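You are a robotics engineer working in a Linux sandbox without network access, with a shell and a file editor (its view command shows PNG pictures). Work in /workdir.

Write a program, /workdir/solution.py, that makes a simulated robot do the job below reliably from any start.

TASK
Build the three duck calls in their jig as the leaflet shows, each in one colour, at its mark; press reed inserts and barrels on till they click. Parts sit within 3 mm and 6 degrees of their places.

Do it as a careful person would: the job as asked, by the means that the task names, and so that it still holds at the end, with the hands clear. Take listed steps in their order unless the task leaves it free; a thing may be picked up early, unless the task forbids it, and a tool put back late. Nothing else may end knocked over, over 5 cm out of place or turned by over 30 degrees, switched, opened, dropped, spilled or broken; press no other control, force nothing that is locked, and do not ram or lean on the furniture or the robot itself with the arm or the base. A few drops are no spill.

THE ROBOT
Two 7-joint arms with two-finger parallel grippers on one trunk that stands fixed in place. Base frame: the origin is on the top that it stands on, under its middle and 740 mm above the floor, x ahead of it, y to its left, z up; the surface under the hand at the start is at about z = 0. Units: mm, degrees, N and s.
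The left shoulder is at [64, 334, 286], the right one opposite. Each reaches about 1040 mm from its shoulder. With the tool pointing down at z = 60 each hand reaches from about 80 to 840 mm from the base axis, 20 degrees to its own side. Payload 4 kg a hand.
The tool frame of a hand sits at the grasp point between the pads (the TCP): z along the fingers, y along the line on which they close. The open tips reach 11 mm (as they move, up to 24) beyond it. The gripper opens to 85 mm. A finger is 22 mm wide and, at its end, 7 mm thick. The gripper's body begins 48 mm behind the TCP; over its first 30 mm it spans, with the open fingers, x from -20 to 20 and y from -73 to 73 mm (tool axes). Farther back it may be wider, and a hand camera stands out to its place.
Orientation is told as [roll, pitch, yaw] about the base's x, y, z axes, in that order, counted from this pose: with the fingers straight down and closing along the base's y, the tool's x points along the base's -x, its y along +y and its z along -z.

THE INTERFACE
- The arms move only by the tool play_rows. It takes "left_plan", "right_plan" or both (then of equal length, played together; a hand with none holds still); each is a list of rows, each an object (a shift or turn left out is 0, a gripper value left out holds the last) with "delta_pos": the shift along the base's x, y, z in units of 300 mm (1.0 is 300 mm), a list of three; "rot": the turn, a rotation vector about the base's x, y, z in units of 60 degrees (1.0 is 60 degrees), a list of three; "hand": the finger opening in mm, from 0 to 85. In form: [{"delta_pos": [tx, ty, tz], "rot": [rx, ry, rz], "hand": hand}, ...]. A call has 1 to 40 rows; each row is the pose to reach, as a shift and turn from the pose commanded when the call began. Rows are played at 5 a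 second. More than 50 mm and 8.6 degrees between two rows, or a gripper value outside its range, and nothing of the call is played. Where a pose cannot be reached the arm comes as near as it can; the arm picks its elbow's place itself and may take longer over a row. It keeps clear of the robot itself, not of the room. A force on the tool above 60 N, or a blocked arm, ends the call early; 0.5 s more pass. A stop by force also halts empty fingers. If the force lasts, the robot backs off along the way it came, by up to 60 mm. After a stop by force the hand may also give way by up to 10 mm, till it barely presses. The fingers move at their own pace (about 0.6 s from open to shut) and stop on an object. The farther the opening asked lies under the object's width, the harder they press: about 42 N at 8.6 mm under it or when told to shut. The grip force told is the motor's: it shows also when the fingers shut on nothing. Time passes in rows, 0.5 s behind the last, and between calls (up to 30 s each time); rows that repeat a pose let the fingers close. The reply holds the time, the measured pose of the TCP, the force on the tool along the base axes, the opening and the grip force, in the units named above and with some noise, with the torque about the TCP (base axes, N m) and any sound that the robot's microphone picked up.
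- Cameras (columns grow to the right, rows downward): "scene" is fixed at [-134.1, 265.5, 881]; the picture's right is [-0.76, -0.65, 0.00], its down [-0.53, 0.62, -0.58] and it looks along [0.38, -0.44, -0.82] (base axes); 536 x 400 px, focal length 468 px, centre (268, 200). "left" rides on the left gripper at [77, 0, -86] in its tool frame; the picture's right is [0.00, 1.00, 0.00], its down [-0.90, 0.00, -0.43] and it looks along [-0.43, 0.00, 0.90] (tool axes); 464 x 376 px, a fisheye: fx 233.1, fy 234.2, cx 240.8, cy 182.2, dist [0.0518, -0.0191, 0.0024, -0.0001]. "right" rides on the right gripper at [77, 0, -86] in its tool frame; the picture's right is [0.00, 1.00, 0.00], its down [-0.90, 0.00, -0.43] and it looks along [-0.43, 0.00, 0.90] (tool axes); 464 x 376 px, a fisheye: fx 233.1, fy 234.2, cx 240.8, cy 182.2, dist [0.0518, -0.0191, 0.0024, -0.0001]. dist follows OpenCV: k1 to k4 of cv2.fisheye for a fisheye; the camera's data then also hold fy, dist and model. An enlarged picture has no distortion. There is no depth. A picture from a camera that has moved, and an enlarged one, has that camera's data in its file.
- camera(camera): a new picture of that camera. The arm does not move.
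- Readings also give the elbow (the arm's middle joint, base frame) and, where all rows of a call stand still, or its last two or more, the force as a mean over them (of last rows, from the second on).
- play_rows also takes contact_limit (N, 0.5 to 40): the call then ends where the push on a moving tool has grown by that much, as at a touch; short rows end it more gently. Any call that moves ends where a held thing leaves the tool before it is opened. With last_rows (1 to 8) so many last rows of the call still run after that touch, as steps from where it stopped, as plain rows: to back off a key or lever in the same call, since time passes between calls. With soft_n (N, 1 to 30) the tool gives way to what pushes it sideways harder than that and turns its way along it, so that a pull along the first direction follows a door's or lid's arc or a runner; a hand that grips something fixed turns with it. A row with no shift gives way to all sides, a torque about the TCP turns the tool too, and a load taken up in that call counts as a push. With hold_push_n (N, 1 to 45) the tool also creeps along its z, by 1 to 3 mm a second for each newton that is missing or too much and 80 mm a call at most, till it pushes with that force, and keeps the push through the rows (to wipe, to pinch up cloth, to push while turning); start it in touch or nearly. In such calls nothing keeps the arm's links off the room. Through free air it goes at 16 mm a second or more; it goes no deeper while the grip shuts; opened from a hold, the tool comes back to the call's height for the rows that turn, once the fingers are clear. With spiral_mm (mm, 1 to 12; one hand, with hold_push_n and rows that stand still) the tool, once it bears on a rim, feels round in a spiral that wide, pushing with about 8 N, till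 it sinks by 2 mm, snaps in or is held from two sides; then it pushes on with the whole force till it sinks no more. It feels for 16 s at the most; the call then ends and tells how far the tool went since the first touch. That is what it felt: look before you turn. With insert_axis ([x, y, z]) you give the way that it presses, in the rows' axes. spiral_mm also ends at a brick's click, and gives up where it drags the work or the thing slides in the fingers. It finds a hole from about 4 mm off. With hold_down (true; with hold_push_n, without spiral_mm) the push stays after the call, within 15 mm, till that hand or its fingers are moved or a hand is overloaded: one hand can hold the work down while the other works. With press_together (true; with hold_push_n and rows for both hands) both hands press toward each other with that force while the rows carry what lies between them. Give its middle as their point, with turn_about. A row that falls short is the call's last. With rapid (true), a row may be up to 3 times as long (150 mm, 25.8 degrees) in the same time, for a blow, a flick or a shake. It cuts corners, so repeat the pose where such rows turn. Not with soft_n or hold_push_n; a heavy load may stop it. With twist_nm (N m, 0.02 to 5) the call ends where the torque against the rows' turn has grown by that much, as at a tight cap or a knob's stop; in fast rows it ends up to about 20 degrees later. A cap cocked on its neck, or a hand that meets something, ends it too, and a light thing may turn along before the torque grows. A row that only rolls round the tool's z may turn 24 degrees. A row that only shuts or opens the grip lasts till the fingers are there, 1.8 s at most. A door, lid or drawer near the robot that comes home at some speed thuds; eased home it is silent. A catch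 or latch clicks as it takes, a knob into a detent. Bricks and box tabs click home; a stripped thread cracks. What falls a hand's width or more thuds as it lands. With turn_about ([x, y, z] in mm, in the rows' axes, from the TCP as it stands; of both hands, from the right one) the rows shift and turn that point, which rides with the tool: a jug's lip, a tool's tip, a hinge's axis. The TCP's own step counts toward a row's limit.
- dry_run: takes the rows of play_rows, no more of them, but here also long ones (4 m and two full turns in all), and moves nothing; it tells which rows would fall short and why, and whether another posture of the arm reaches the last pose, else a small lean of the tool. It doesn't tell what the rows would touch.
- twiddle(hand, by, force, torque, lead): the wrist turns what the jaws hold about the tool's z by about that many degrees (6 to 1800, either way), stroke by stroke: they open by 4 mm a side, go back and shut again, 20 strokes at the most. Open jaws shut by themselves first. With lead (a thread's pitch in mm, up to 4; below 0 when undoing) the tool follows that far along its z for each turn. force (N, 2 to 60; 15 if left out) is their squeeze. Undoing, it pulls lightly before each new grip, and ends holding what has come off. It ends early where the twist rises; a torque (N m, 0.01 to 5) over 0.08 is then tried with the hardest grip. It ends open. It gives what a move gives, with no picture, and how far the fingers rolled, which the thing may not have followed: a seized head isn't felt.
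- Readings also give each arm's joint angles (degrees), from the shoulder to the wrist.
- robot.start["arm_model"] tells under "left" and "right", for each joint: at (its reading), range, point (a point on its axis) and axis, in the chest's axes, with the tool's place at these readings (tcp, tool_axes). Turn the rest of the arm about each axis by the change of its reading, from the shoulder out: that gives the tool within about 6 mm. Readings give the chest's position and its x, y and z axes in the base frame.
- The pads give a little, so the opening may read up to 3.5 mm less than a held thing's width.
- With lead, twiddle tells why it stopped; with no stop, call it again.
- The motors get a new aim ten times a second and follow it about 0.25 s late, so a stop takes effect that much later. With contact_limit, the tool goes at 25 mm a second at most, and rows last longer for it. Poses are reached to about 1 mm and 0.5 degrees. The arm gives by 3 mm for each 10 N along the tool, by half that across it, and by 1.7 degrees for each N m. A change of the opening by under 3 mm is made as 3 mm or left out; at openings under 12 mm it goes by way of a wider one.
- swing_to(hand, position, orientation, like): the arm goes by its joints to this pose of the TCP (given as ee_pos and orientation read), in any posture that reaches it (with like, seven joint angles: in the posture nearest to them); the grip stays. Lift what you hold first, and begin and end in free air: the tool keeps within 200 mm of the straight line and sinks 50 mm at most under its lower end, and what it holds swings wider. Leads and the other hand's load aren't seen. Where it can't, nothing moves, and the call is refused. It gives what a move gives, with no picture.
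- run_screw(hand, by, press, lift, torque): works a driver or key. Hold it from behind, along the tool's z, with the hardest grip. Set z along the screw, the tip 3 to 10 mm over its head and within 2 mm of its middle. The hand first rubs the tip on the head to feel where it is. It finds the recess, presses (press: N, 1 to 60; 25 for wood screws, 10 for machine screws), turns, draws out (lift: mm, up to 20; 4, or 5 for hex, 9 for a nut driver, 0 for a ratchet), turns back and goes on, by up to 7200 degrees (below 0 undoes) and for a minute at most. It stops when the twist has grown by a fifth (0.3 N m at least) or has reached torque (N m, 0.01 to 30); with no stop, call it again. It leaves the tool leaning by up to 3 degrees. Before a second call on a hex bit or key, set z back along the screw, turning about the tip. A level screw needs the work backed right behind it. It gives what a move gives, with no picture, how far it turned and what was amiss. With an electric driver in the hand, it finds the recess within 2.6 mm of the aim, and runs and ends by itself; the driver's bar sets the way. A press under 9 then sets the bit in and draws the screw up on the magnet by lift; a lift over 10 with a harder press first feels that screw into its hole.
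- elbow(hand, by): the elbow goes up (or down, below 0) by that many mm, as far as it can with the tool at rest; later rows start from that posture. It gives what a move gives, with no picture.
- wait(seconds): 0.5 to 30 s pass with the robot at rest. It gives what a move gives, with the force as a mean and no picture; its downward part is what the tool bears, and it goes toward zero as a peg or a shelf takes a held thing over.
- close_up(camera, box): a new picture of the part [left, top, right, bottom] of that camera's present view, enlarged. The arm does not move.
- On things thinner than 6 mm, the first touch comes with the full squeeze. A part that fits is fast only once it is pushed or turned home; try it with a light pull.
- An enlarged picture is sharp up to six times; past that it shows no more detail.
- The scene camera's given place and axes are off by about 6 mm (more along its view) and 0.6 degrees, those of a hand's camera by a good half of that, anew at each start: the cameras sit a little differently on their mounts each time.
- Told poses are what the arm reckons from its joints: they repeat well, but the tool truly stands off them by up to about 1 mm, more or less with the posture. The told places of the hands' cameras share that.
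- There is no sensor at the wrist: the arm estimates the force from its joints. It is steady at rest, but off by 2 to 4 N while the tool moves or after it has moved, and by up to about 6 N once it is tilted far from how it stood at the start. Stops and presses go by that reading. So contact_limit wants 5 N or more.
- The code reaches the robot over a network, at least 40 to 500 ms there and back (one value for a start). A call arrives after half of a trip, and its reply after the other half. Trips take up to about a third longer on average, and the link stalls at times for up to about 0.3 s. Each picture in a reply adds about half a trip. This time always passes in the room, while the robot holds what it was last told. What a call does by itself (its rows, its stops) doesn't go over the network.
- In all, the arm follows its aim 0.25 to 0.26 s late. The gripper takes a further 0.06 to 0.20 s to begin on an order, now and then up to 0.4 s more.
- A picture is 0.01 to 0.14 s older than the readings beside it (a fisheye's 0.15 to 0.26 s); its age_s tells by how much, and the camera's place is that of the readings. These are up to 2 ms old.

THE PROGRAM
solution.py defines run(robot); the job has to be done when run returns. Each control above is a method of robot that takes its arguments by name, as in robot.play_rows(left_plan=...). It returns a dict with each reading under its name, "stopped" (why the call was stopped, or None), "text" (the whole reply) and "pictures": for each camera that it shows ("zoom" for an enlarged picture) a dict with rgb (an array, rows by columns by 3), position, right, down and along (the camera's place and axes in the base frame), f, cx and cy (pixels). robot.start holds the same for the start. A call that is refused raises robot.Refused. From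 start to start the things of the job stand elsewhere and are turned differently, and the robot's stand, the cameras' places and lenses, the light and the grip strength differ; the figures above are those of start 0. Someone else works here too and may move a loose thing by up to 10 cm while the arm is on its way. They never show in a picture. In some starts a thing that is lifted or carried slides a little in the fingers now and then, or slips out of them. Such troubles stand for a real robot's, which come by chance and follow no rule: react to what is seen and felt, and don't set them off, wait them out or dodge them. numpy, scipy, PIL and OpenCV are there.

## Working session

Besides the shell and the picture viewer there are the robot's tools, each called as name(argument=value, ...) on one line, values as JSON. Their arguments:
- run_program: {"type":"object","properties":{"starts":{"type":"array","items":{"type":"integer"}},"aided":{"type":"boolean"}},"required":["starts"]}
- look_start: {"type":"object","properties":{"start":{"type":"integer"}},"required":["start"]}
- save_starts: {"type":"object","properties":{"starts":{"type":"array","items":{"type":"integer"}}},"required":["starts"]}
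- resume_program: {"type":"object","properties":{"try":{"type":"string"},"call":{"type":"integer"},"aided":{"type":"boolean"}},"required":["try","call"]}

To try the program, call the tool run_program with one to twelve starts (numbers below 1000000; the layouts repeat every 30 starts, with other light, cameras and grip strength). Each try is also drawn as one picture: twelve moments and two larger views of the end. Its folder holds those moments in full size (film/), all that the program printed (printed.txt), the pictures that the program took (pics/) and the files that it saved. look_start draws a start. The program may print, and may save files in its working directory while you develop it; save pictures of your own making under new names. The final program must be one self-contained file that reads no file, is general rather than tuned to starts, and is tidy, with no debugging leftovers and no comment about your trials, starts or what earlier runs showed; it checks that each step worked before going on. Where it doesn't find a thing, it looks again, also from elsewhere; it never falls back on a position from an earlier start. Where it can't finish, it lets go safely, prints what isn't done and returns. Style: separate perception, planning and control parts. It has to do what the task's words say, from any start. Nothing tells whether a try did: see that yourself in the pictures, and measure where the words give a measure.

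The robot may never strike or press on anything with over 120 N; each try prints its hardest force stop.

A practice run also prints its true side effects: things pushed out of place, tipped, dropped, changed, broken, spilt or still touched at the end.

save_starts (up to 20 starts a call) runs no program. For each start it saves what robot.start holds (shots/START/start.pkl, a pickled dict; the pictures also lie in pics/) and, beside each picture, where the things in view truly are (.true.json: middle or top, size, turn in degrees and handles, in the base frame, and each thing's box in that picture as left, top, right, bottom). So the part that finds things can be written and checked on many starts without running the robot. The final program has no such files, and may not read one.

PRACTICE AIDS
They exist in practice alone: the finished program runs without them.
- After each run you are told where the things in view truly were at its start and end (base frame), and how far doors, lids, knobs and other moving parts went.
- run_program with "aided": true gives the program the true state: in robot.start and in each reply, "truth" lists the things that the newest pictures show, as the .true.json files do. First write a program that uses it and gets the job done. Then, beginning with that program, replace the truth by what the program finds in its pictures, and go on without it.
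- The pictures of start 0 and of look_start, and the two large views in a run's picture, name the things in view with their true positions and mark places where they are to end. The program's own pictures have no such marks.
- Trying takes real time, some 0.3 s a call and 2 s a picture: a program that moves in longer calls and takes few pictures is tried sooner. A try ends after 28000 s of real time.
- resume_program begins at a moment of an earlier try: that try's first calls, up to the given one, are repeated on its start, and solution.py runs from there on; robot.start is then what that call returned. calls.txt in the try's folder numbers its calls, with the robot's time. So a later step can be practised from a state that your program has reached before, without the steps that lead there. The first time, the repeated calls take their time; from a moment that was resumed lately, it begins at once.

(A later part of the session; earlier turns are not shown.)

```bash
cd /workdir/src; cat a_geometry.py b_robot.py c_things.py
```

```text
"""Build three duck calls in their jig: bells, brass bands, reed inserts, barrels.

Lengths are in mm, angles in degrees and forces in N. A pose is a 4 x 4 matrix in the base frame;
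most helpers also take stacks of them.
"""
import copy
import itertools
from dataclasses import dataclass, replace

import cv2
import numpy as np
from scipy.optimize import least_squares
from scipy.spatial.transform import Rotation

# ======================================================================================
# Geometry
# ======================================================================================

X, Y, Z = np.eye(3)
DOWN = np.diag([-1.0, 1.0, -1.0, 1.0])


def unit(v):
    return v / (np.linalg.norm(v, axis=-1, keepdims=True) + 1e-12)


def wrap(degrees):
    return (np.asarray(degrees) + 180.0) % 360.0 - 180.0


def heading(v):
    return np.degrees(np.arctan2(v[..., 1], v[..., 0]))


def angle_between(a, b):
    return np.degrees(np.arccos(np.clip((unit(a) * unit(b)).sum(-1), -1, 1)))


def shift(v):
    v = np.asarray(v, float)
    pose = np.tile(np.eye(4), v.shape[:-1] + (1, 1))
    pose[..., :3, 3] = v
    return pose


def turn(axis, degrees):
    a = np.radians(np.asarray(degrees, float))[..., None, None]
    k = np.zeros((4, 4))
    k[:3, :3] = np.cross(np.eye(3), axis)
    return np.eye(4) + np.sin(a) * k + (1 - np.cos(a)) * (k @ k)


def twist(rotvec):
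    rotvec = np.asarray(rotvec, float)
    pose = shift(np.zeros_like(rotvec))
    pose[..., :3, :3] = Rotation.from_rotvec(rotvec.reshape(-1, 3), degrees=True).as_matrix().reshape(rotvec.shape + (3,))
    return pose


def pose_from(position, axes):
    pose = shift(position)
    pose[:3, :3] = Rotation.from_matrix(np.transpose(axes)).as_matrix()
    return pose


def rotvec_between(a, b):
    """The turn about the base's axes that takes the axes of pose a to those of pose b."""
    delta = b[..., :3, :3] @ np.swapaxes(a[..., :3, :3], -1, -2)
    return Rotation.from_matrix(delta.reshape(-1, 3, 3)).as_rotvec(degrees=True).reshape(delta.shape[:-1])


def inverse(pose):
    return np.linalg.inv(pose)


def origin(pose):
    return pose[..., :3, 3]


def axis_of(pose):
    return pose[..., :3, 2]


def placed(pose, points):
    return points @ np.swapaxes(pose[..., :3, :3], -1, -2) + pose[..., None, :3, 3]


def local(pose, points):
    return (points - origin(pose)) @ pose[:3, :3]


def moved_to(pose, position):
    pose = pose.copy()
    pose[..., :3, 3] = position
    return pose


def at_height(pose, z):
    return shift((z - origin(pose)[..., 2])[..., None] * Z) @ pose


def blend(a, b, t):
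    return moved_to(twist(t * rotvec_between(a, b)) @ a, (1 - t) * origin(a) + t * origin(b))


def tool_pose(position, roll=0.0, pitch=0.0, yaw=0.0):
    return shift(position) @ turn(Z, yaw) @ turn(Y, pitch) @ turn(X, roll) @ DOWN


def tool_angles(pose):
    return Rotation.from_matrix((pose @ DOWN)[:3, :3]).as_euler("xyz", degrees=True)


def level_axes(tool):
    """Upright axes with y along the line on which the fingers close."""
    return turn(Z, heading(tool[:3, 1]) - 90)


def box_distance(points, low, high):
    gap = np.maximum(np.asarray(low) - points, points - np.asarray(high))
    return np.linalg.norm(np.maximum(gap, 0), axis=-1) + np.minimum(gap.max(-1), 0)


def cylinder_distance(points, radius, length):
    across = np.hypot(points[..., 0], points[..., 1]) - radius
    along = np.maximum(-points[..., 2], points[..., 2] - length)
    return np.hypot(np.maximum(across, 0), np.maximum(along, 0)) + np.minimum(np.maximum(across, along), 0)


def rod_distance(points, start, end, radius):
    start, span = np.asarray(start, float), np.subtract(end, start)
    t = np.clip((points - start) @ span / (span @ span), 0, 1)
    return np.linalg.norm(points - start - t[..., None] * span, axis=-1) - radius


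# ======================================================================================
# Models: the robot
# ======================================================================================

SIDES = ("left", "right")
PAD_HALF_WIDTH = 11.0
MAST = (((0, 0, -50), (0, 0, 10), 50), ((0, 0, 0), (0, 0, 110), 32), ((-100, 0, 108), (50, 0, 108), 38),
        ((0, 0, 120), (-160, 0, 720), 22), ((-160, 0, 720), (-110, 0, 840), 70))
BEHIND_FINGERS = np.array([
    (0, -16, -70, 23), (0, 16, -70, 23), (0, 0, -110, 42), (0, 0, -150, 42), (0, 0, -190, 42),
    (0, 0, -230, 44), (0, 0, -270, 50), (77, 0, -103, 22), (52, 0, -118, 12), (-42, 0, -107, 24),
    (56, -30, -156, 23), (56, 0, -156, 23), (56, 30, -156, 23)], float)


def fingertip(opening):
    """How far beyond the TCP the fingers end."""
    swing = np.arcsin((opening / 2 - 4.8) / 57.1)
    return 23.7 - 52.3 * (1 - np.cos(swing))


def hand_spheres(opening):
    """The hand as spheres (x, y, z, radius) in the tool frame."""
    tip, half = fingertip(opening), opening / 2
    finger = [(x, half + 3.5, tip - back, 4) for x in (-7, 0, 7) for back in (4, 13, 22, 31)]
    finger += [(0, half + 7, tip - back, 6.5) for back in (17, 28)]
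    knuckle = np.array([0, half + 11, tip - 48, 14])
    crank = np.array([0, 47 + 0.07 * opening, -58 - 0.26 * opening, 15])
    finger = np.vstack([finger, knuckle, (knuckle + crank) / 2, crank, (0, half / 2 + 10, -52, 19)])
    return np.vstack([finger, finger * (1, -1, 1, 1), BEHIND_FINGERS])


def rod_spheres(rods):
    """Centres and radii of spheres along rods (start, end, radius)."""
    rows = [(*np.add(start, t * np.subtract(end, start)), radius) for start, end, radius in rods
            for t in np.linspace(0, 1, int(1.5 * np.linalg.norm(np.subtract(end, start)) / radius) + 2)]
    return np.array(rows)[:, :3], np.array(rows)[:, 3]


class ArmModel:
    """Kinematics of one arm, for stacks of postures."""

    def __init__(self, side, start):
        told = start["arm_model"][side]
        self.side = side
        self.outward = 1.0 if side == "left" else -1.0
        self.limits = np.array(told["range"], float)
        self.points = np.array(told["point"], float) + start["chest position"]
        self.axes = unit(np.array(told["axis"], float))
        self.tool = pose_from(np.add(told["tcp"], start["chest position"]), told["tool_axes"])
        self.points, self.axes, self.tool = self.chain(-np.array(told["at"], float))
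        self.shoulder = self.points[1]
        self.upper, self.fore, self.hand = np.diff([*self.points[[1, 3, 5], 2], self.tool[2, 3]])

    def chain(self, q):
        """The joints' points and axes, and the tool's pose."""
        pose = np.tile(np.eye(4), q.shape[:-1] + (1, 1))
        points, axes = [], []
        for i, (point, axis) in enumerate(zip(self.points, self.axes)):
            points.append(pose[..., :3, :3] @ point + origin(pose))
            axes.append(pose[..., :3, :3] @ axis)
            joint = turn(axis, q[..., i])
            joint[..., :3, 3] = point - joint[..., :3, :3] @ point
            pose = pose @ joint
        return np.stack(points, -2), np.stack(axes, -2), pose @ self.tool

    def pose(self, q):
        return self.chain(q)[2]

    def wrist(self, pose):
        """From the shoulder to the wrist."""
        return origin(pose) - self.hand * axis_of(pose) - self.shoulder

    def raised(self, pose, z):
        """The pose at another height, drawn towards the shoulder where the arm would be nearly stretched."""
        pose = at_height(pose, z)
        out, up = self.wrist(pose) * (1, 1, 0), self.wrist(pose)[..., 2]
        excess = np.linalg.norm(out, axis=-1) - np.sqrt(np.maximum((0.91 * (self.upper + self.fore)) ** 2 - up ** 2, 0))
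        return shift(-np.maximum(excess, 0)[..., None] * unit(out)) @ pose

    def follow(self, q, goal, rounds=2):
        """The smallest change of the joints that brings the tool to a nearby goal, as rows do it."""
        for _ in range(rounds):
            points, axes, pose = self.chain(q)
            columns = np.concatenate([np.cross(axes, origin(pose)[..., None, :] - points) / 1000, axes], -1)
            error = np.concatenate([(origin(goal) - origin(pose)) / 1000, np.radians(rotvec_between(pose, goal))], -1)
            gram = np.swapaxes(columns, -1, -2) @ columns + 1e-4 * np.eye(6)
            q = q + np.degrees(columns @ np.linalg.solve(gram, error[..., None]))[..., 0]
        return q

    def track(self, q, path):
        """The postures along paths (paths, steps, 4, 4) that begin at the postures q."""
        postures = []
        for step in range(path.shape[1]):
            q = self.follow(q, path[:, step])
            postures.append(q)
        return np.stack(postures, 1)

    def solve(self, goal, swivel):
        """The elbow-up posture that reaches each goal with the elbow swung aside by swivel."""
        upper, fore, wrist = self.upper, self.fore, self.wrist(goal)
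        reach = np.clip(np.linalg.norm(wrist, axis=-1, keepdims=True), upper - fore + 1, upper + fore - 1)
        ahead = unit(wrist)
        aside = unit(np.cross(Z, ahead))
        along = (upper ** 2 - fore ** 2 + reach ** 2) / (2 * reach)
        angle = np.radians(swivel)[..., None]
        raised = np.cos(angle) * np.cross(ahead, aside) + np.sin(angle) * aside
        elbow = along * ahead + np.sqrt(upper ** 2 - along ** 2) * raised
        frame, q = np.tile(np.eye(4), goal.shape[:-2] + (1, 1)), []
        for link, near in ((elbow, heading(wrist)), (wrist - elbow, None), (axis_of(goal), None)):
            link = np.einsum("...ji,...j->...i", frame[..., :3, :3], link)
            spin, bend = heading(link), angle_between(link, Z)
            if near is not None:
                back = np.abs(wrap(spin - near)) > 100
                spin, bend = wrap(spin + 180 * back), np.where(back, -bend, bend)
            frame = frame @ turn(Z, spin) @ turn(Y, bend)
            q += [spin, bend]
        q.append(heading((inverse(frame) @ goal @ inverse(self.tool))[..., :3, 0]))
        q = np.stack(q, -1) * np.sign(self.axes.sum(1))
        return wrap(self.follow(q, goal, rounds=3))

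    def slack(self, q):
        """Degrees left before the nearest joint limit."""
        return np.minimum(q - self.limits[:, 0], self.limits[:, 1] - q).min(-1)

    def link_spheres(self, q):
        """Centres and radii of spheres that cover the upper arm and the forearm."""
        points = self.chain(q)[0]
        shoulder, elbow, wrist = (points[..., i, None, :] for i in (1, 3, 5))
        upper = shoulder + np.linspace(0, 1, 8)[:, None] * (elbow - shoulder)
        fore = elbow + np.linspace(0, 1, 7)[1:, None] * (wrist - elbow)
        return np.concatenate([upper, fore], -2), np.array([72, 62, 54, 52, 52, 54, 60, 68, 56, 50, 48, 48, 52, 58.0])

    def rods(self, q):
        """The whole arm as rods (start, end, radius), its fixed foot first."""
        points, _, pose = self.chain(q)
        foot = self.points[0] * (1, 1, 0)
        return [(foot, foot + self.shoulder[2] * Z, 50), (points[1] - 10 * Z, points[1] + 10 * Z, 70),
                (points[1], points[3], 62), (points[3], points[5], 60), (points[5], origin(pose) - 60 * axis_of(pose), 90)]


# ======================================================================================
# Models: the things of the job
# ======================================================================================

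COLOURS = ("orange", "green", "white")


def circle(centre, radius, count=40):
    """Points and tangents of a level circle."""
    a = np.linspace(0, 2 * np.pi, count, endpoint=False)
    return centre + radius * np.c_[np.cos(a), np.sin(a), 0 * a], np.c_[-np.sin(a), np.cos(a), 0 * a]


def segment(start, end, count):
    """Points and tangents of a straight edge, without its very ends."""
    start, span = np.asarray(start, float), np.subtract(end, start)
    return start + np.linspace(0.08, 0.92, count)[:, None] * span, np.tile(unit(span), (count, 1))


def rectangle(low, high, z, spacing):
    corners = np.array([(low[0], low[1], z), (high[0], low[1], z), (high[0], high[1], z), (low[0], high[1], z)])
    return [segment(a, b, int(np.linalg.norm(b - a) / spacing) + 2) for a, b in zip(corners, np.roll(corners, -1, 0))]


def joined(edges):
    return tuple(np.vstack(part) for part in zip(*edges))


def lattice(xs, ys, zs):
    return np.stack(np.meshgrid(xs, ys, zs, indexing="ij"), -1).reshape(-1, 3).astype(float)


class Lathe:
    """A body that is round about its z axis, from an outline of (radius, z).

    rims are its sharp circles, cores are circles that show its colour from any side, and
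    its sides are round up to round_to.
    """

    def __init__(self, outline, rims, cores, round_to=np.inf):
        self.radii, self.heights = np.array(outline, float).T
        self.radius, self.length = self.radii.max(), self.heights.max()
        self.middle = self.length / 2 * Z
        self.corners = lattice(*[(-self.radius, self.radius)] * 2, (0, self.length))
        self.hull = np.vstack([circle(z * Z, r, 12)[0] for r, z in outline])
        self.rims = joined([circle(z * Z, r) for r, z in rims])
        self.core = np.vstack([circle(z * Z, r, 8)[0] for r, z in cores])
        self.patches = {"own": np.vstack([circle(z * Z, self.radius_at(z), 10)[0] for _, z in cores])}
        z = np.arange(0.75, min(self.length, round_to), 1.0)
        r, slope = self.radius_at(z), (self.radius_at(z + 0.3) - self.radius_at(z - 0.3)) / 0.6
        self.sides = np.c_[r, z, slope][np.abs(slope) < 0.6].T

    def radius_at(self, z):
        return np.interp(z, self.heights, self.radii)

    def distance(self, points):
        return cylinder_distance(points, self.radius, self.length)

    def depth(self, points):
        """Roughly how far the points lie inside the body."""
        z = points[..., 2]
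        return np.minimum(self.radius_at(z) - np.hypot(points[..., 0], points[..., 1]), np.minimum(z, self.length - z))

    def edges(self, eye):
        """Points and tangents of the rims, and of the sides where the eye's rays graze them."""
        r, z, slope = self.sides
        cosine = (r + slope * (eye[2] - z)) / (np.hypot(eye[0], eye[1]) + 1e-6)
        r, z, slope, cosine = (v[np.abs(cosine) < 0.9] for v in (r, z, slope, cosine))
        edges = [self.rims]
        for sign in (-1, 1):
            a = np.arctan2(eye[1], eye[0]) + sign * np.arccos(cosine)
            radial = np.c_[np.cos(a), np.sin(a), 0 * a]
            edges.append((r[:, None] * radial + z[:, None] * Z, unit(slope[:, None] * radial + Z)))
        return joined(edges)

    def surround(self, poses, eye, margin=3.5):
        """For each pose, four groups of points that are seen just outside the body."""
        axis = axis_of(poses)
        sight = unit(eye - placed(poses, self.middle[None])[:, 0])
        side = unit(np.cross(axis, sight) + 1e-6 * poses[:, :3, 0])
        onward, front = np.cross(sight, side), np.cross(side, axis)
        front = front * np.where((front * onward).sum(-1, keepdims=True) < 0, -1, 1)
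        t, a = np.linspace(0, 1, 5)[:, None, None], np.radians(np.linspace(30, 150, 5))[:, None, None]
        groups = [t * self.length * axis + sign * (self.radius + margin) * side for sign in (-1, 1)]
        groups += [z * axis + np.cos(a) * (self.radius + margin) * side + sign * np.sin(a) * (self.radius * front + margin * onward)
                   for z, sign in ((0, -1), (self.length, 1))]
        return origin(poses)[:, None, None] + np.moveaxis(np.array(groups), 2, 0)


class ReedInsert(Lathe):
    """A round stem and collar under a half-round tone board. The reed and the cork face -x."""
    CORK = ((-5.4, -5.2, 28), (-1.4, 5.2, 40.8))

    def __init__(self):
        super().__init__(outline=[(4.7, 0), (6.2, 2.5), (6.2, 22), (8, 22), (8, 28), (7.4, 28), (7.4, 60), (5, 70)],
                         rims=[(4.7, 0), (8, 22), (8, 28)], cores=[(3.5, 4), (3.5, 11), (3.5, 18), (5, 25), (3, 40), (3, 56)], round_to=60)
        arc, tangents = (v[:12] @ turn(Z, 82.5)[:3, :3] * (4.3, 5, 1) for v in circle(0, 1, 24))
        lines = [(arc + (1.6, 0, 70), unit(tangents)), segment((1.6, -5, 70), (1.6, 5, 70), 14), segment((-1, -6, 68), (-1, 6, 68), 20),
                 *rectangle(*self.CORK, 40.8, 1), segment((-5.4, -5, 28), (-5.4, 5, 28), 8)]
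        for side in (-1, 1):
            lines += [segment((0, 7.4 * side, 28), (0, 7.4 * side, 60), 16), segment((0, 7.4 * side, 60), (1.6, 5 * side, 70), 10),
                      segment((-5.4, 5.2 * side, 28), (-5.4, 5.2 * side, 40.8), 10), segment((-1, 6.2 * side, 41), (-1, 6.2 * side, 68), 16)]
        self.lines = joined(lines)
        a, z = np.meshgrid(np.radians(np.linspace(-70, 70, 5)), (32, 38, 44, 50, 56))
        self.patches = {
            "own": np.vstack([np.c_[7.4 * np.cos(a.ravel()), 7.4 * np.sin(a.ravel()), z.ravel()],
                              *(circle(z * Z, 6.2, 8)[0] for z in (6, 12, 18))]),
            "reed": lattice((-1,), (-3.5, 0, 3.5), (47, 52, 57, 62)),
            "cork": np.vstack([lattice((-5.4,), (-3, 0, 3), (31, 34, 37)), lattice((-3.5,), (-3, 0, 3), (40.8,)),
                               lattice((-3.5,), (-5.2, 5.2), (31, 34, 37))])}

    def depth(self, points):
        board = np.minimum(super().depth(points), np.maximum(points[..., 0], 28 - points[..., 2]))
        return np.maximum(board, -box_distance(points, *self.CORK))

    def edges(self, eye):
        points, tangents = super().edges(eye)
        round_side = (points[:, 2] <= 28) | (points[:, 0] > 1)
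        return joined([(points[round_side], tangents[round_side]), self.lines])


class Box:
    def __init__(self, low, high):
        self.low, self.high = np.array(low, float), np.array(high, float)
        self.corners = lattice(*zip(low, high))
        self.hull = lattice(*np.linspace(low, high, 8).T)
        self.middle = (self.low + self.high) / 2

    def distance(self, points):
        return box_distance(points, self.low, self.high)

    def depth(self, points):
        return np.minimum(points - self.low, self.high - points).min(-1)


class Slab(Box):
    """A box with points of its colour, groups of points around it, and the lines on its top."""

    def __init__(self, low, high, core, around, lines=()):
        super().__init__(low, high)
        self.core, self.around, self.lines = core, np.array(around, float), list(lines)
        self.middle = core.mean(0)

    def edges(self, eye):
        """The lines on its top, and the top's borders where they stand against the table."""
        borders = [(p, t) for p, t in rectangle(self.low, self.high, self.high[2], 6) if np.cross(t[0], Z) @ (eye - p[0]) < 0]
        return joined(self.lines + borders)

    def surround(self, poses, _eye):
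        return placed(poses, self.around.reshape(-1, 3)).reshape(len(poses), *self.around.shape)


class Leaflet(Box):
    """The standing leaflet, in the frame of its leaning front page, with four stretches of its border.

    It is taken to fill the wedge between that page and its foot.
    """
    STANCE = turn(Y, 27.5)
    TOP, HEEL = np.array([0, 0, 299.0]), np.array([172, 0, 89.0])

    def __init__(self):
        super().__init__((0, -210, 0), (self.HEEL[0], 210, self.TOP[2]))
        self.back = unit(np.cross(self.HEEL - self.TOP, Y))
        self.hull = np.vstack([lattice((0,), np.linspace(-210, 210, 8), (0,)) + t * end
                               for end in (self.TOP, self.HEEL) for t in np.linspace(0, 1, 8)])
        self.page = lattice((0,), np.linspace(-200, 200, 9), (10, 80, 150, 220, 285))
        half = np.linspace(0, 190, 6)
        self.inside = np.array([stretch for side in (-1, 1) for stretch in (
            lattice((0,), side * half, (7,)), lattice((0,), (side * 203,), np.linspace(7, 150, 6)))])
        self.outside = np.array([stretch for side in (-1, 1) for stretch in (
            lattice((-8,), side * half, (-4,)), lattice((-14, 0), (side * 222,), (0, 15, 30)))])

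    def distance(self, points):
        return np.maximum(super().distance(points), (points - self.TOP) @ self.back)

    def depth(self, points):
        return -self.distance(points)

    def edges(self, _eye):
        return joined([segment((0, -210, 1), (0, 210, 1), 60), *(segment((0, y, 0), (0, y, 299), 30) for y in (-210, 210))])


class FingerFaces(Box):
    """The faces of the shut fingers that the hand's camera sees, in the tool frame."""

    def __init__(self):
        super().__init__((10, -5.7, -13), (11, 5.7, 21))

    def edges(self, _eye):
        return joined([line for side in (-1, 1) for line in (
            *(segment((11, y * side, -13), (11, y * side, 21), 24) for y in (0.77, 5.7)),
            *(segment((11, 1.2 * side, z), (11, 5.4 * side, z), 24) for z in (-13, 21)))])


def frame_around(low, high, z):
    return [segment(p[0], p[-1], 6)[0] for p, _ in rectangle(low, high, z, 50)]


@dataclass(frozen=True)
class Hold:
    """A place to take a part."""
    floor: float    # the pads stay at least this far from its foot
    width: float
    opening: float  # of the fingers on the way to it and away from it


@dataclass(frozen=True)
class Kind:
    """One sort of part. Heights are those of its foot, the end that points down in the call."""
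    name: str
    shape: Lathe
    holds: tuple         # the first is for putting it on, the last can be reached from either end
    entry: float         # height at which it first meets the jig or the call
    home: float          # height at which it ends
    lying: tuple         # on its side: the height of its middle, and its axis' angle from upright
    ledges: tuple = ()   # heights at which it can come to rest on the way down
    tight: float = 0.0   # the last stretch of its way, where it has to be pressed till it clicks
    keyed: bool = False  # it has to face one way

    @property
    def clicks(self):
        return self.tight > 0


BELL = Kind("bell", Lathe(
    outline=[(15.6, 0), (15.8, 2), (15.8, 16), (13.9, 22), (12.6, 28), (13, 34), (15, 40), (16, 47), (16, 48), (13, 48),
             (13, 55), (9.8, 55), (9.8, 72), (8.7, 74)],
    rims=[(15.6, 0), (16, 48), (13, 55), (8.7, 74), (7, 74)],
    cores=[(12, 5), (9, 18), (9, 32), (12, 44), (6.5, 58), (6, 69)]),
    holds=(Hold(58.4, 19.4, 40), Hold(0, 31.4, 45)), entry=22, home=8, lying=(15.9, 90), ledges=(8, 22))
BAND = Kind("band", Lathe(
    outline=[(15.8, 0), (15.8, 14)], rims=[(15.8, 0), (15.8, 14), (14.2, 14)], cores=[(15, 3), (15, 7), (15, 11)]),
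    holds=(Hold(2.4, 31.4, 45),), entry=82, home=56, lying=(15.8, 90), ledges=(56, 63, 82))
INSERT = Kind("insert", ReedInsert(), holds=(Hold(23.5, 15.5, 26),), entry=82, home=60, lying=(7.6, 93),
              ledges=(82,), tight=11, keyed=True)
BARREL = Kind("barrel", Lathe(
    outline=[(12.7, 0), (13.5, 0.7), (13.4, 7.5), (16, 7.5), (16.5, 14), (16.7, 20), (16.8, 26), (16.7, 32), (16.3, 38),
             (15.9, 44), (15.1, 50), (14.4, 56), (13.8, 62), (13.4, 67), (13.9, 71), (15.4, 75), (15.9, 79), (15.4, 82), (14.3, 85)],
    rims=[(13, 0), (16, 7.5), (14.3, 85)],
    cores=[(10, 4), (13, 14), (13, 28), (12, 44), (10, 62), (12, 80)]),
    holds=(Hold(17, 33.3, 46),), entry=131, home=62.5, lying=(16.3, 92),
    ledges=(82, 88, 102, 130), tight=15)
KINDS = (BELL, BAND, INSERT, BARREL)

SOCKETS = (85.0, 0.0, -85.0)
MARK = Box((-44, -17, 21), (-28, 17, 22))
MARKS = np.array([lattice((-40, -32), (y - 12, y, y + 12), (22,)) for y in SOCKETS])
JIG = Slab((-49.6, -134.6, 0), (33.6, 134.6, 22),
           core=lattice((-42, -20, 5, 26), (-127, -55, -30, 30, 55, 127), (22,)), around=frame_around((-66, -150), (50, 150), 11),
           lines=[line for y in SOCKETS for line in (circle((0, y, 22), 16.4, 48), *rectangle((-44, y - 17), (-28, y + 17), 22, 3))])
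SLOTS = (-48.0, 0.0, 48.0)
SLOT_FLOOR = 4.0
COLLAR = np.vstack([circle(19 * Z, 4, 8)[0], circle(24 * Z, 5.5, 8)[0]])  # of an insert, just above its slot
BLOCK = Slab((-22.5, -75, 0), (22.5, 75, 20),
             core=lattice((-17, 0, 17), (-70, -24, 24, 70), (20,)), around=frame_around((-28, -80), (28, 80), 20))
FINGER_FACES = FingerFaces()
LEAFLET = Leaflet()


@dataclass(eq=False)
class Thing:
    name: str
    shape: object
    pose: np.ndarray
    kind: Kind = None
    colour: str = None
    berth: float = 0.0     # room to keep around it
    pressed: bool = False  # it has clicked, or has been pressed as hard as it may be

    def at(self, pose):
        return replace(self, pose=pose)

    @property
    def upright(self):
        return axis_of(self.pose)[2] > 0.7

    @property
    def upside_down(self):
        return axis_of(self.pose)[2] < -0.7

    @property
    def lying(self):
        return not (self.upright or self.upside_down)

    @property
    def middle(self):
        return placed(self.pose, self.shape.middle[None])[0]

    def distance(self, points):
        return self.shape.distance(local(self.pose, points)) - self.berth
```

```bash
cd /workdir/src; sed -n 1,360p d_perception.py
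```

```text
# ======================================================================================
# Perception
# ======================================================================================

SURE = 0.9     # score of a fit that shows a part beyond doubt
LIKELY = 0.65  # score that is enough where the part is expected


def log_colour(rgb):
    """Redness, yellowness and brightness, as logarithms."""
    red, green, blue = np.log(rgb + 6.0).transpose(2, 0, 1)
    return np.dstack([red - green, green - blue, 0.3 * red + 0.6 * green + 0.1 * blue])


def over(value, threshold, softness):
    return np.clip(0.5 + (value - threshold) / (2 * softness), 0, 1)


def tint_map(image, tint):
    """How well each pixel of a levelled image matches a tint, from 0 to 1."""
    red, yellow, bright = image.transpose(2, 0, 1)
    if tint == "green":
        return over(0.4 * np.minimum(yellow, 0.3) - red, 0.29, 0.08)
    if tint == "orange":
        return over(red - 0.12 * np.minimum(yellow, 1.2), 0.13, 0.06)
    if tint == "white":
        return over(-red, 0.11, 0.04) * over(red, -0.34, 0.06) * over(-yellow, 0.14, 0.06) * over(bright, -1.4, 0.2)
    if tint == "brass":
        return over(yellow, 0.36, 0.2) * over(red, -0.12, 0.06) * over(-red, -0.26, 0.06)
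    if tint == "reed":
        return over(red, -0.3, 0.05) * over(-red, -0.06, 0.05) * over(-yellow, -0.12, 0.08)
    if tint == "cork":
        return over(red, -0.02, 0.06) * over(yellow, 0.1, 0.08)
    if tint == "pale":
        return over(-red, 0.05, 0.03) * over(red, -0.16, 0.03) * over(yellow, -0.18, 0.05) * over(bright, 0.0, 0.08)
    if tint == "dark":
        return over(-bright, 0.28, 0.15) * over(red, -0.14, 0.08)
    return np.maximum.reduce([tint_map(image, colour) for colour in COLOURS])


class Camera:
    """A hand's camera: where it sits, and how the table looks to it."""

    def __init__(self, side, start):
        self.lens = start["pictures"][side]
        tool = tool_pose(start[f"{side}_ee_pos"], *start[f"{side}_orientation"])
        self.mount = inverse(tool) @ pose_from(self.lens["position"], [self.lens[k] for k in ("right", "down", "along")])
        self.correction = np.eye(4)
        self.table = None

    def box(self, tool, points, border=6):
        """A square part of the fisheye picture that holds the points."""
        x, y, z = local(tool @ self.mount @ self.correction, points).T
        r = np.hypot(x, y) + 1e-9
        angle = np.arctan2(r, z)
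        angle = angle * np.polyval([*self.lens["dist"][::-1], 1], angle ** 2)
        pixels = np.c_[self.lens["cx"] + self.lens["f"] * angle * x / r, self.lens["cy"] + self.lens["fy"] * angle * y / r]
        size = np.array(self.lens["rgb"].shape[1::-1])
        half = np.clip(np.ptp(pixels, axis=0).max() / 2 + border, 40, 150)
        centre = np.clip((pixels.min(0) + pixels.max(0)) / 2, half, size - half)
        return np.r_[centre - half, centre + half]

    def learn_table(self, pictures):
        """The commonest hue in pictures from high up is the table's."""
        hues = np.vstack([log_colour(cv2.resize(p["rgb"], (58, 58), interpolation=cv2.INTER_AREA).astype(np.float32))
                          .reshape(-1, 3)[:, :2] for p in pictures])
        counts, *bins = np.histogram2d(*hues.T, bins=(np.arange(0.1, 0.8, 0.02), np.arange(0.1, 1.2, 0.03)))
        peak = np.unravel_index(cv2.GaussianBlur(counts, (0, 0), 1.5).argmax(), counts.shape)
        hue = np.array([edges[i] for edges, i in zip(bins, peak)])
        for _ in range(3):
            hue = np.median(hues[(np.abs(hues - hue) < (0.08, 0.14)).all(1)], axis=0)
        self.table = hue

    def levelled(self, picture):
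        """The picture in log colours relative to the table, whatever its exposure."""
        image = log_colour(cv2.GaussianBlur(picture["rgb"].astype(np.float32), (0, 0), 0.8))
        image[..., :2] -= self.table
        table = (np.abs(image[..., :2]) < (0.06, 0.12)).all(-1)
        image[..., 2] -= np.percentile(image[..., 2][table] if table.mean() > 0.04 else image[..., 2], 65)
        return image


class View:
    """One or more enlarged pictures from one place, joined into one image."""

    def __init__(self, camera, tool, pictures, robot_spheres):
        self.camera, self.robot_spheres = camera, robot_spheres
        self.told = tool @ camera.mount
        self.focal = float(np.median([p["f"] for p in pictures])) * (1 if len(pictures) == 1 else 0.8)
        scales = [self.focal / p["f"] for p in pictures]
        lows = np.array([(-p["cx"] * k, -p["cy"] * k) for p, k in zip(pictures, scales)])
        highs = lows + [np.multiply(p["rgb"].shape[1::-1], k) for p, k in zip(pictures, scales)]
        self.centre = -lows.min(0) - 0.5
        self.size = tuple(int(v) for v in np.round(highs.max(0) - lows.min(0)))
        self.image = np.zeros((*self.size[::-1], 3), np.float32)
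        self.filled = np.zeros(self.size[::-1], np.uint8)
        for picture, k, low in sorted(zip(pictures, scales, lows - lows.min(0)), key=lambda item: -item[1]):
            warp = np.c_[k * np.eye(2), low + (k - 1) / 2]
            inside = cv2.warpAffine(np.ones(picture["rgb"].shape[:2], np.uint8), warp, self.size, flags=cv2.INTER_NEAREST)
            tile = cv2.warpAffine(camera.levelled(picture), warp, self.size, borderMode=cv2.BORDER_REPLICATE)
            self.image[inside > 0], self.filled = tile[inside > 0], self.filled | inside
        self.maps = {}

    @property
    def pose(self):
        return self.told @ self.camera.correction

    def unmasked(self):
        """The same view, for things that the robot doesn't hide."""
        view = copy.copy(self)
        view.robot_spheres = np.zeros((0, 3)), np.zeros(0)
        return view

    def without(self, things):
        """The same view, blank wherever it shows the robot or one of the things."""
        view = copy.copy(self)
        view.filled, view.maps = self.filled.copy(), {}
        centres, radii = self.robot_spheres
        balls = centres[:, None] + radii[:, None, None] * unit(lattice(*[(-1, 0, 1)] * 3))
        for points in [*balls, *(placed(thing.pose, thing.shape.hull) for thing in things)]:
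            points = points[local(self.pose, points)[:, 2] > 30]
            if len(points):
                outline = cv2.convexHull(np.rint(self.project(points)).astype(np.int32))
                cv2.fillConvexPoly(view.filled, outline, 0)
                cv2.polylines(view.filled, [outline], True, 0, 7)
        return view

    def project(self, points, pose=None):
        seen = local(self.pose if pose is None else pose, points)
        return self.centre + self.focal * seen[..., :2] / np.maximum(seen[..., 2:], 1.0)

    def read(self, image, pixels):
        """The image's values at the pixels, zero outside."""
        column, row = np.moveaxis(np.clip(np.rint(pixels), -1, self.size).astype(int), -1, 0)
        inside = (column >= 0) & (row >= 0) & (column < self.size[0]) & (row < self.size[1])
        return image[row * inside, column * inside] * inside

    def tint(self, name):
        if name not in self.maps:
            self.maps[name] = (255 * tint_map(self.image, name)).astype(np.uint8) * self.filled
        return self.maps[name]

    def hidden(self, points, things, margin, steps=30):
        """Which points are hidden by the robot, or by the things grown by the margin."""
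        rays = origin(self.pose) - points
        reach = np.linalg.norm(rays, axis=-1) - 30
        rays = unit(rays)
        centres, radii = self.robot_spheres
        along = rays @ centres.T - (rays * points).sum(-1)[:, None]
        squared = (centres ** 2).sum(-1) - 2 * points @ centres.T + (points ** 2).sum(-1)[:, None]
        nearest = np.clip(along, 0, reach[:, None])
        hidden = (squared - 2 * nearest * along + nearest ** 2 < (radii + 3) ** 2).any(1)
        for thing in things:
            size = np.linalg.norm(placed(thing.pose, thing.shape.corners) - thing.middle, axis=1).max() + margin
            closest = ((thing.middle - points) * rays).sum(-1)
            near = np.flatnonzero(np.linalg.norm(np.cross(thing.middle - points, rays), axis=-1) < size)
            t = np.clip(closest[near, None] + np.linspace(-size, size, steps), 0, reach[near, None])
            march = local(thing.pose, points[near, None] + t[..., None] * rays[near, None])
            hidden[near] |= thing.shape.depth(march).max(1, initial=-np.inf) > -margin
        return hidden


def showing(views, tint, points, doubt=0.0):
    """The mean match of the tint over groups of points (..., points, 3), in all the views together.

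    doubt is a number of further views that are taken to show nothing.
    """
    total = seen = 0.0
    for view in views:
        pixels = view.project(points)
        total, seen = total + view.read(view.tint(tint), pixels).mean(-1) / 255, seen + view.read(view.filled, pixels).mean(-1)
    return total / np.maximum(seen + doubt, 0.5)


def rate(views, shape, tint, poses):
    """For each pose, how well the shape shows there: its tint inside and not around it.

    Agreement of several views counts for more.
    """
    core = placed(poses, shape.core)
    total, weight = np.zeros(len(poses)), np.zeros(len(poses))
    for view in views:
        seen = view.read(view.filled, view.project(core)).mean(1)
        index = np.flatnonzero(seen > 0.5)
        inside = view.read(view.tint(tint), view.project(core[index])).mean(1) / 255 / seen[index]
        pixels = view.project(shape.surround(poses[index], origin(view.pose)))
        around = (view.read(view.tint(tint), pixels) / 255 + 0.4 * (1 - view.read(view.filled, pixels))).mean(2)
        total[index] += seen[index] ** 3 * inside * (1 - (around.mean(1) + around.max(1)) / 2)
        weight[index] += seen[index] ** 3
    return total / (weight + (0.5 if len(views) > 1 else 0.01))


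def best_apart(shape, poses, scores, keep, apart):
    """The indices of the best poses whose middles lie apart."""
    middles, scores, best = placed(poses, shape.middle[None])[:, 0], scores.copy(), []
    while len(best) < keep and scores.max(initial=0) > 0.05:
        best.append(scores.argmax())
        scores[np.linalg.norm(middles - middles[best[-1]], axis=1) < apart] = 0
    return best


def search(rating, shape, seeds, spread, keep=4):
    """The best distinct poses near the seeds, as (score, pose); spread is in mm and in degrees."""
    scores = np.concatenate([np.zeros(0), *(rating(seeds[i:i + 8000]) for i in range(0, len(seeds), 8000))])
    best, random = seeds[best_apart(shape, seeds, scores, keep, 25)], np.random.default_rng(0)
    if not len(best):
        return []
    for scale in (1, 1, 0.6, 0.35, 0.2):
        steps = random.normal(size=(80, 3)) * scale
        steps[0] = 0
        pivot = shift(placed(best, shape.middle[None]))
        trials = pivot @ shift(steps * (spread[0], spread[0], 0)) @ turn(Z, steps[:, 2] * spread[1]) @ inverse(pivot) @ best[:, None]
        scores = rating(trials.reshape(-1, 4, 4)).reshape(len(best), -1)
        best, scores = trials[np.arange(len(best)), scores.argmax(1)], scores.max(1)
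    return [(scores[i], best[i]) for i in best_apart(shape, best, scores, keep, 12)]


def seed_poses(views, shape, tint, stances, spots):
    """The stances, with the shape's middle over those spots at which some view shows the tint."""
    seeds = []
    for stance in stances:
        middle = placed(stance, shape.middle[None])[0]
        probes = spots[:, None] + placed(stance, shape.core[::len(shape.core) // 6 + 1]) - middle * (1, 1, 0)
        likely = np.zeros(len(spots), bool)
        for view in views:
            likely |= view.read(view.tint(tint), view.project(probes)).mean(1) > 110
        seeds.append(shift(spots[likely] - middle * (1, 1, 0)) @ stance)
    return np.concatenate(seeds)


@dataclass
class Match:
    """Edges of a model (points, in its own frame) and where they were found in one view."""
    view: View
    points: np.ndarray
    pixels: np.ndarray
    normals: np.ndarray

    def errors(self, pose, camera=None):
        return ((self.view.project(placed(pose, self.points), camera) - self.pixels) * self.normals).sum(1)


def in_sight(view, thing, points, others):
    """Which points on a thing (in its own frame) are hidden neither by itself nor by anything else."""
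    towards = unit(local(thing.pose, origin(view.pose)) - points)
    free = thing.shape.depth(points[:, None] + np.geomspace(0.5, 90, 40)[:, None] * towards[:, None]).max(1) < 0.25
    return free & ~view.hidden(placed(thing.pose, points), others, 1.5, 40)


def visible_edges(view, thing, others):
    """A match whose pixels are where the view should show the thing's edges."""
    points, tangents = thing.shape.edges(local(thing.pose, origin(view.pose)))
    pixels = view.project(placed(thing.pose, points))
    along = unit(view.project(placed(thing.pose, points + 0.1 * tangents)) - pixels)
    keep = np.all([view.read(view.filled, pixels + step) for step in ((5, 5), (-5, -5))], axis=0)
    keep &= in_sight(view, thing, points, others)
    return Match(view, points[keep], pixels[keep], along[keep][:, ::-1] * (1, -1))


def edge_profiles(match, reach):
    """How sharply the image changes across each edge point, every half pixel out to the reach."""
    across = np.arange(-reach - 0.5, reach + 0.6, 0.5)[None, :, None] * match.normals[:, None]
    profile = 0
    for slide in (-1.5, 0, 1.5):
        where = (match.pixels[:, None] + slide * match.normals[:, None, ::-1] * (1, -1) + across).astype(np.float32)
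        profile = profile + cv2.remap(match.view.image, where[..., 0], where[..., 1], cv2.INTER_LINEAR) / 3
    rgb = np.exp(profile @ ((0.7, -0.3, -0.3), (0.1, 0.1, -0.9), (1, 1, 1))) * (0.65, 0.6, 0.35)
    level = np.linalg.norm(rgb.mean(1, keepdims=True), axis=2)
    return np.linalg.norm(rgb[:, 2:] - rgb[:, :-2], axis=2) / (level + 0.08)


def found_edges(match, reach):
    """The match with its pixels moved to the sharpest edge within reach; points without one are left out."""
    sharpness = edge_profiles(match, reach)
    offsets = np.arange(-reach, reach + 0.1, 0.5)
    rows = np.arange(len(sharpness))
    peak = np.clip(np.argmax(sharpness * np.exp(-0.5 * (offsets / reach) ** 2), 1), 1, len(offsets) - 2)
    before, top, after = (sharpness[rows, peak + i] for i in (-1, 0, 1))
    offset = offsets[peak] + 0.25 * (before - after) / np.minimum(before - 2 * top + after, -1e-6)
    keep = (top > 0.022) & (top >= before) & (top >= after)
    return Match(match.view, match.points[keep], (match.pixels + offset[:, None] * match.normals)[keep], match.normals[keep])


def fit(views, thing, spread, others=(), frame=None):
    """Move a thing till its edges lie on those in the views.

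    spread tells how far it may be off: three shifts and three turns, in the frame (the base's axes
    at its middle, if none). Returns its pose, the share of its edges that were found, and the matches.
    """
    frame = shift(thing.middle) if frame is None else frame
    spread = np.asarray(spread, float)
    free = np.eye(6)[spread > 0] * spread
    random = np.random.default_rng(0)

    def pose_at(x):
        step = x @ free
        return frame @ shift(step[:3]) @ twist(step[3:]) @ inverse(frame) @ thing.pose

    def expected(x):
        trial = thing.at(pose_at(x))
        return [match for match in (visible_edges(view, trial, others) for view in views) if len(match.points) > 8]

    def errors(x, matches):
        return np.concatenate([match.errors(pose_at(x)) for match in matches])

    x = np.zeros(len(free))
    for scale in (1.0, 0.3):
        matches = expected(x)
        if not matches:
            return thing.pose, 0.0, []
        slopes = np.array([errors(x + 0.05 * step, matches) for step in np.eye(len(x))]) / 0.05
        reach = int(np.clip(2.5 * scale * np.linalg.norm(slopes, axis=0).max(), 4, 70))
        sharpness = np.vstack([edge_profiles(match, reach) for match in matches])
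        sharpness = sharpness / (sharpness + 0.07)
        elite, width = np.zeros((1, len(x))), scale
        for _ in range(5):
            trials = elite[random.integers(len(elite), size=1500)] + random.normal(size=(1500, len(x))) * width
            trials[:len(elite)] = elite
            blurred = cv2.GaussianBlur(sharpness, (0, 1), max(1.0, 0.25 * reach * width / scale))
            columns = np.clip(np.rint(2 * (trials @ slopes + reach)), 0, 4 * reach).astype(int)
            merit = blurred[np.arange(len(blurred)), columns].mean(1) - 0.002 * ((x + trials) ** 2).sum(1)
            elite, width = trials[np.argsort(-merit)[:40]], width * 0.5
        x = x + elite[0]
    for reach in (3, 2):
        wanted = expected(x)
        matches = [found_edges(match, reach) for match in wanted]
        if sum(len(match.points) for match in matches) < 12:
            return thing.pose, 0.0, []
        x = least_squares(lambda x: np.r_[errors(x, matches), np.repeat(x * 0.35, 16)], x, loss="soft_l1", f_scale=0.5, max_nfev=8).x
    count = max(sum(len(match.points) for match in wanted), 50 * len(views))
    return pose_at(x), (np.abs(errors(x, matches)) < 1).sum() / count, matches


def edge_support(views, thing, spread, others):
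    """The share of a thing's edges that is found in the three views that show it best."""
    return sum(sorted(fit([view], thing, spread, others)[1] for view in views)[-3:]) / min(3, len(views))


def fit_held(view, part, tool, opening, height_known):
    """The pose of an upright part between the fingers, or None if it has swung round in them.

    One view hardly tells a part that sits further back from one that has slid down. So small
    differences are taken for the former and large ones for the latter, unless a touch has told its height.
    """
    views, tip, half = [view.unmasked()], fingertip(opening), opening / 2
    hand = [Thing("hand", Box(*corners), tool) for corners in (
        ((-10, half + 2.5, tip - 60), (10, half + 20, tip - 1)), ((-10, -half - 20, tip - 60), (10, -half - 2.5, tip - 1)),
        ((-19, -40, -80), (19, 40, -47)))]
    pads = shift(origin(tool) + (tip - 8) * axis_of(tool)) @ level_axes(tool)
    if height_known:
        starts = [(x * pads[:3, 0], (1.5, 0.3, 0.2, 0, 0.5, 0)) for x in (0, -3, 3, -6, 6)]
    else:
        starts = [(0 * Z, (0.8, 0.3, 0.2, 0, 0.3, 0)), *((z * Z, (0.25, 0.3, 1.3, 0, 0.3, 0)) for z in (-2.5, -5, -8))]
    found, upright = [], 0.0
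    for offset, spread in starts:
        pose, share, _ = fit(views, part.at(shift(offset) @ part.pose), spread, hand, pads)
        aside, _, up = np.abs(origin(pose - part.pose) @ pads[:3, :3])
        found.append((share - (0.01 * aside if height_known else 0.04 * aside ** 2 + min(0.05 * up, 0.1)), pose))
```

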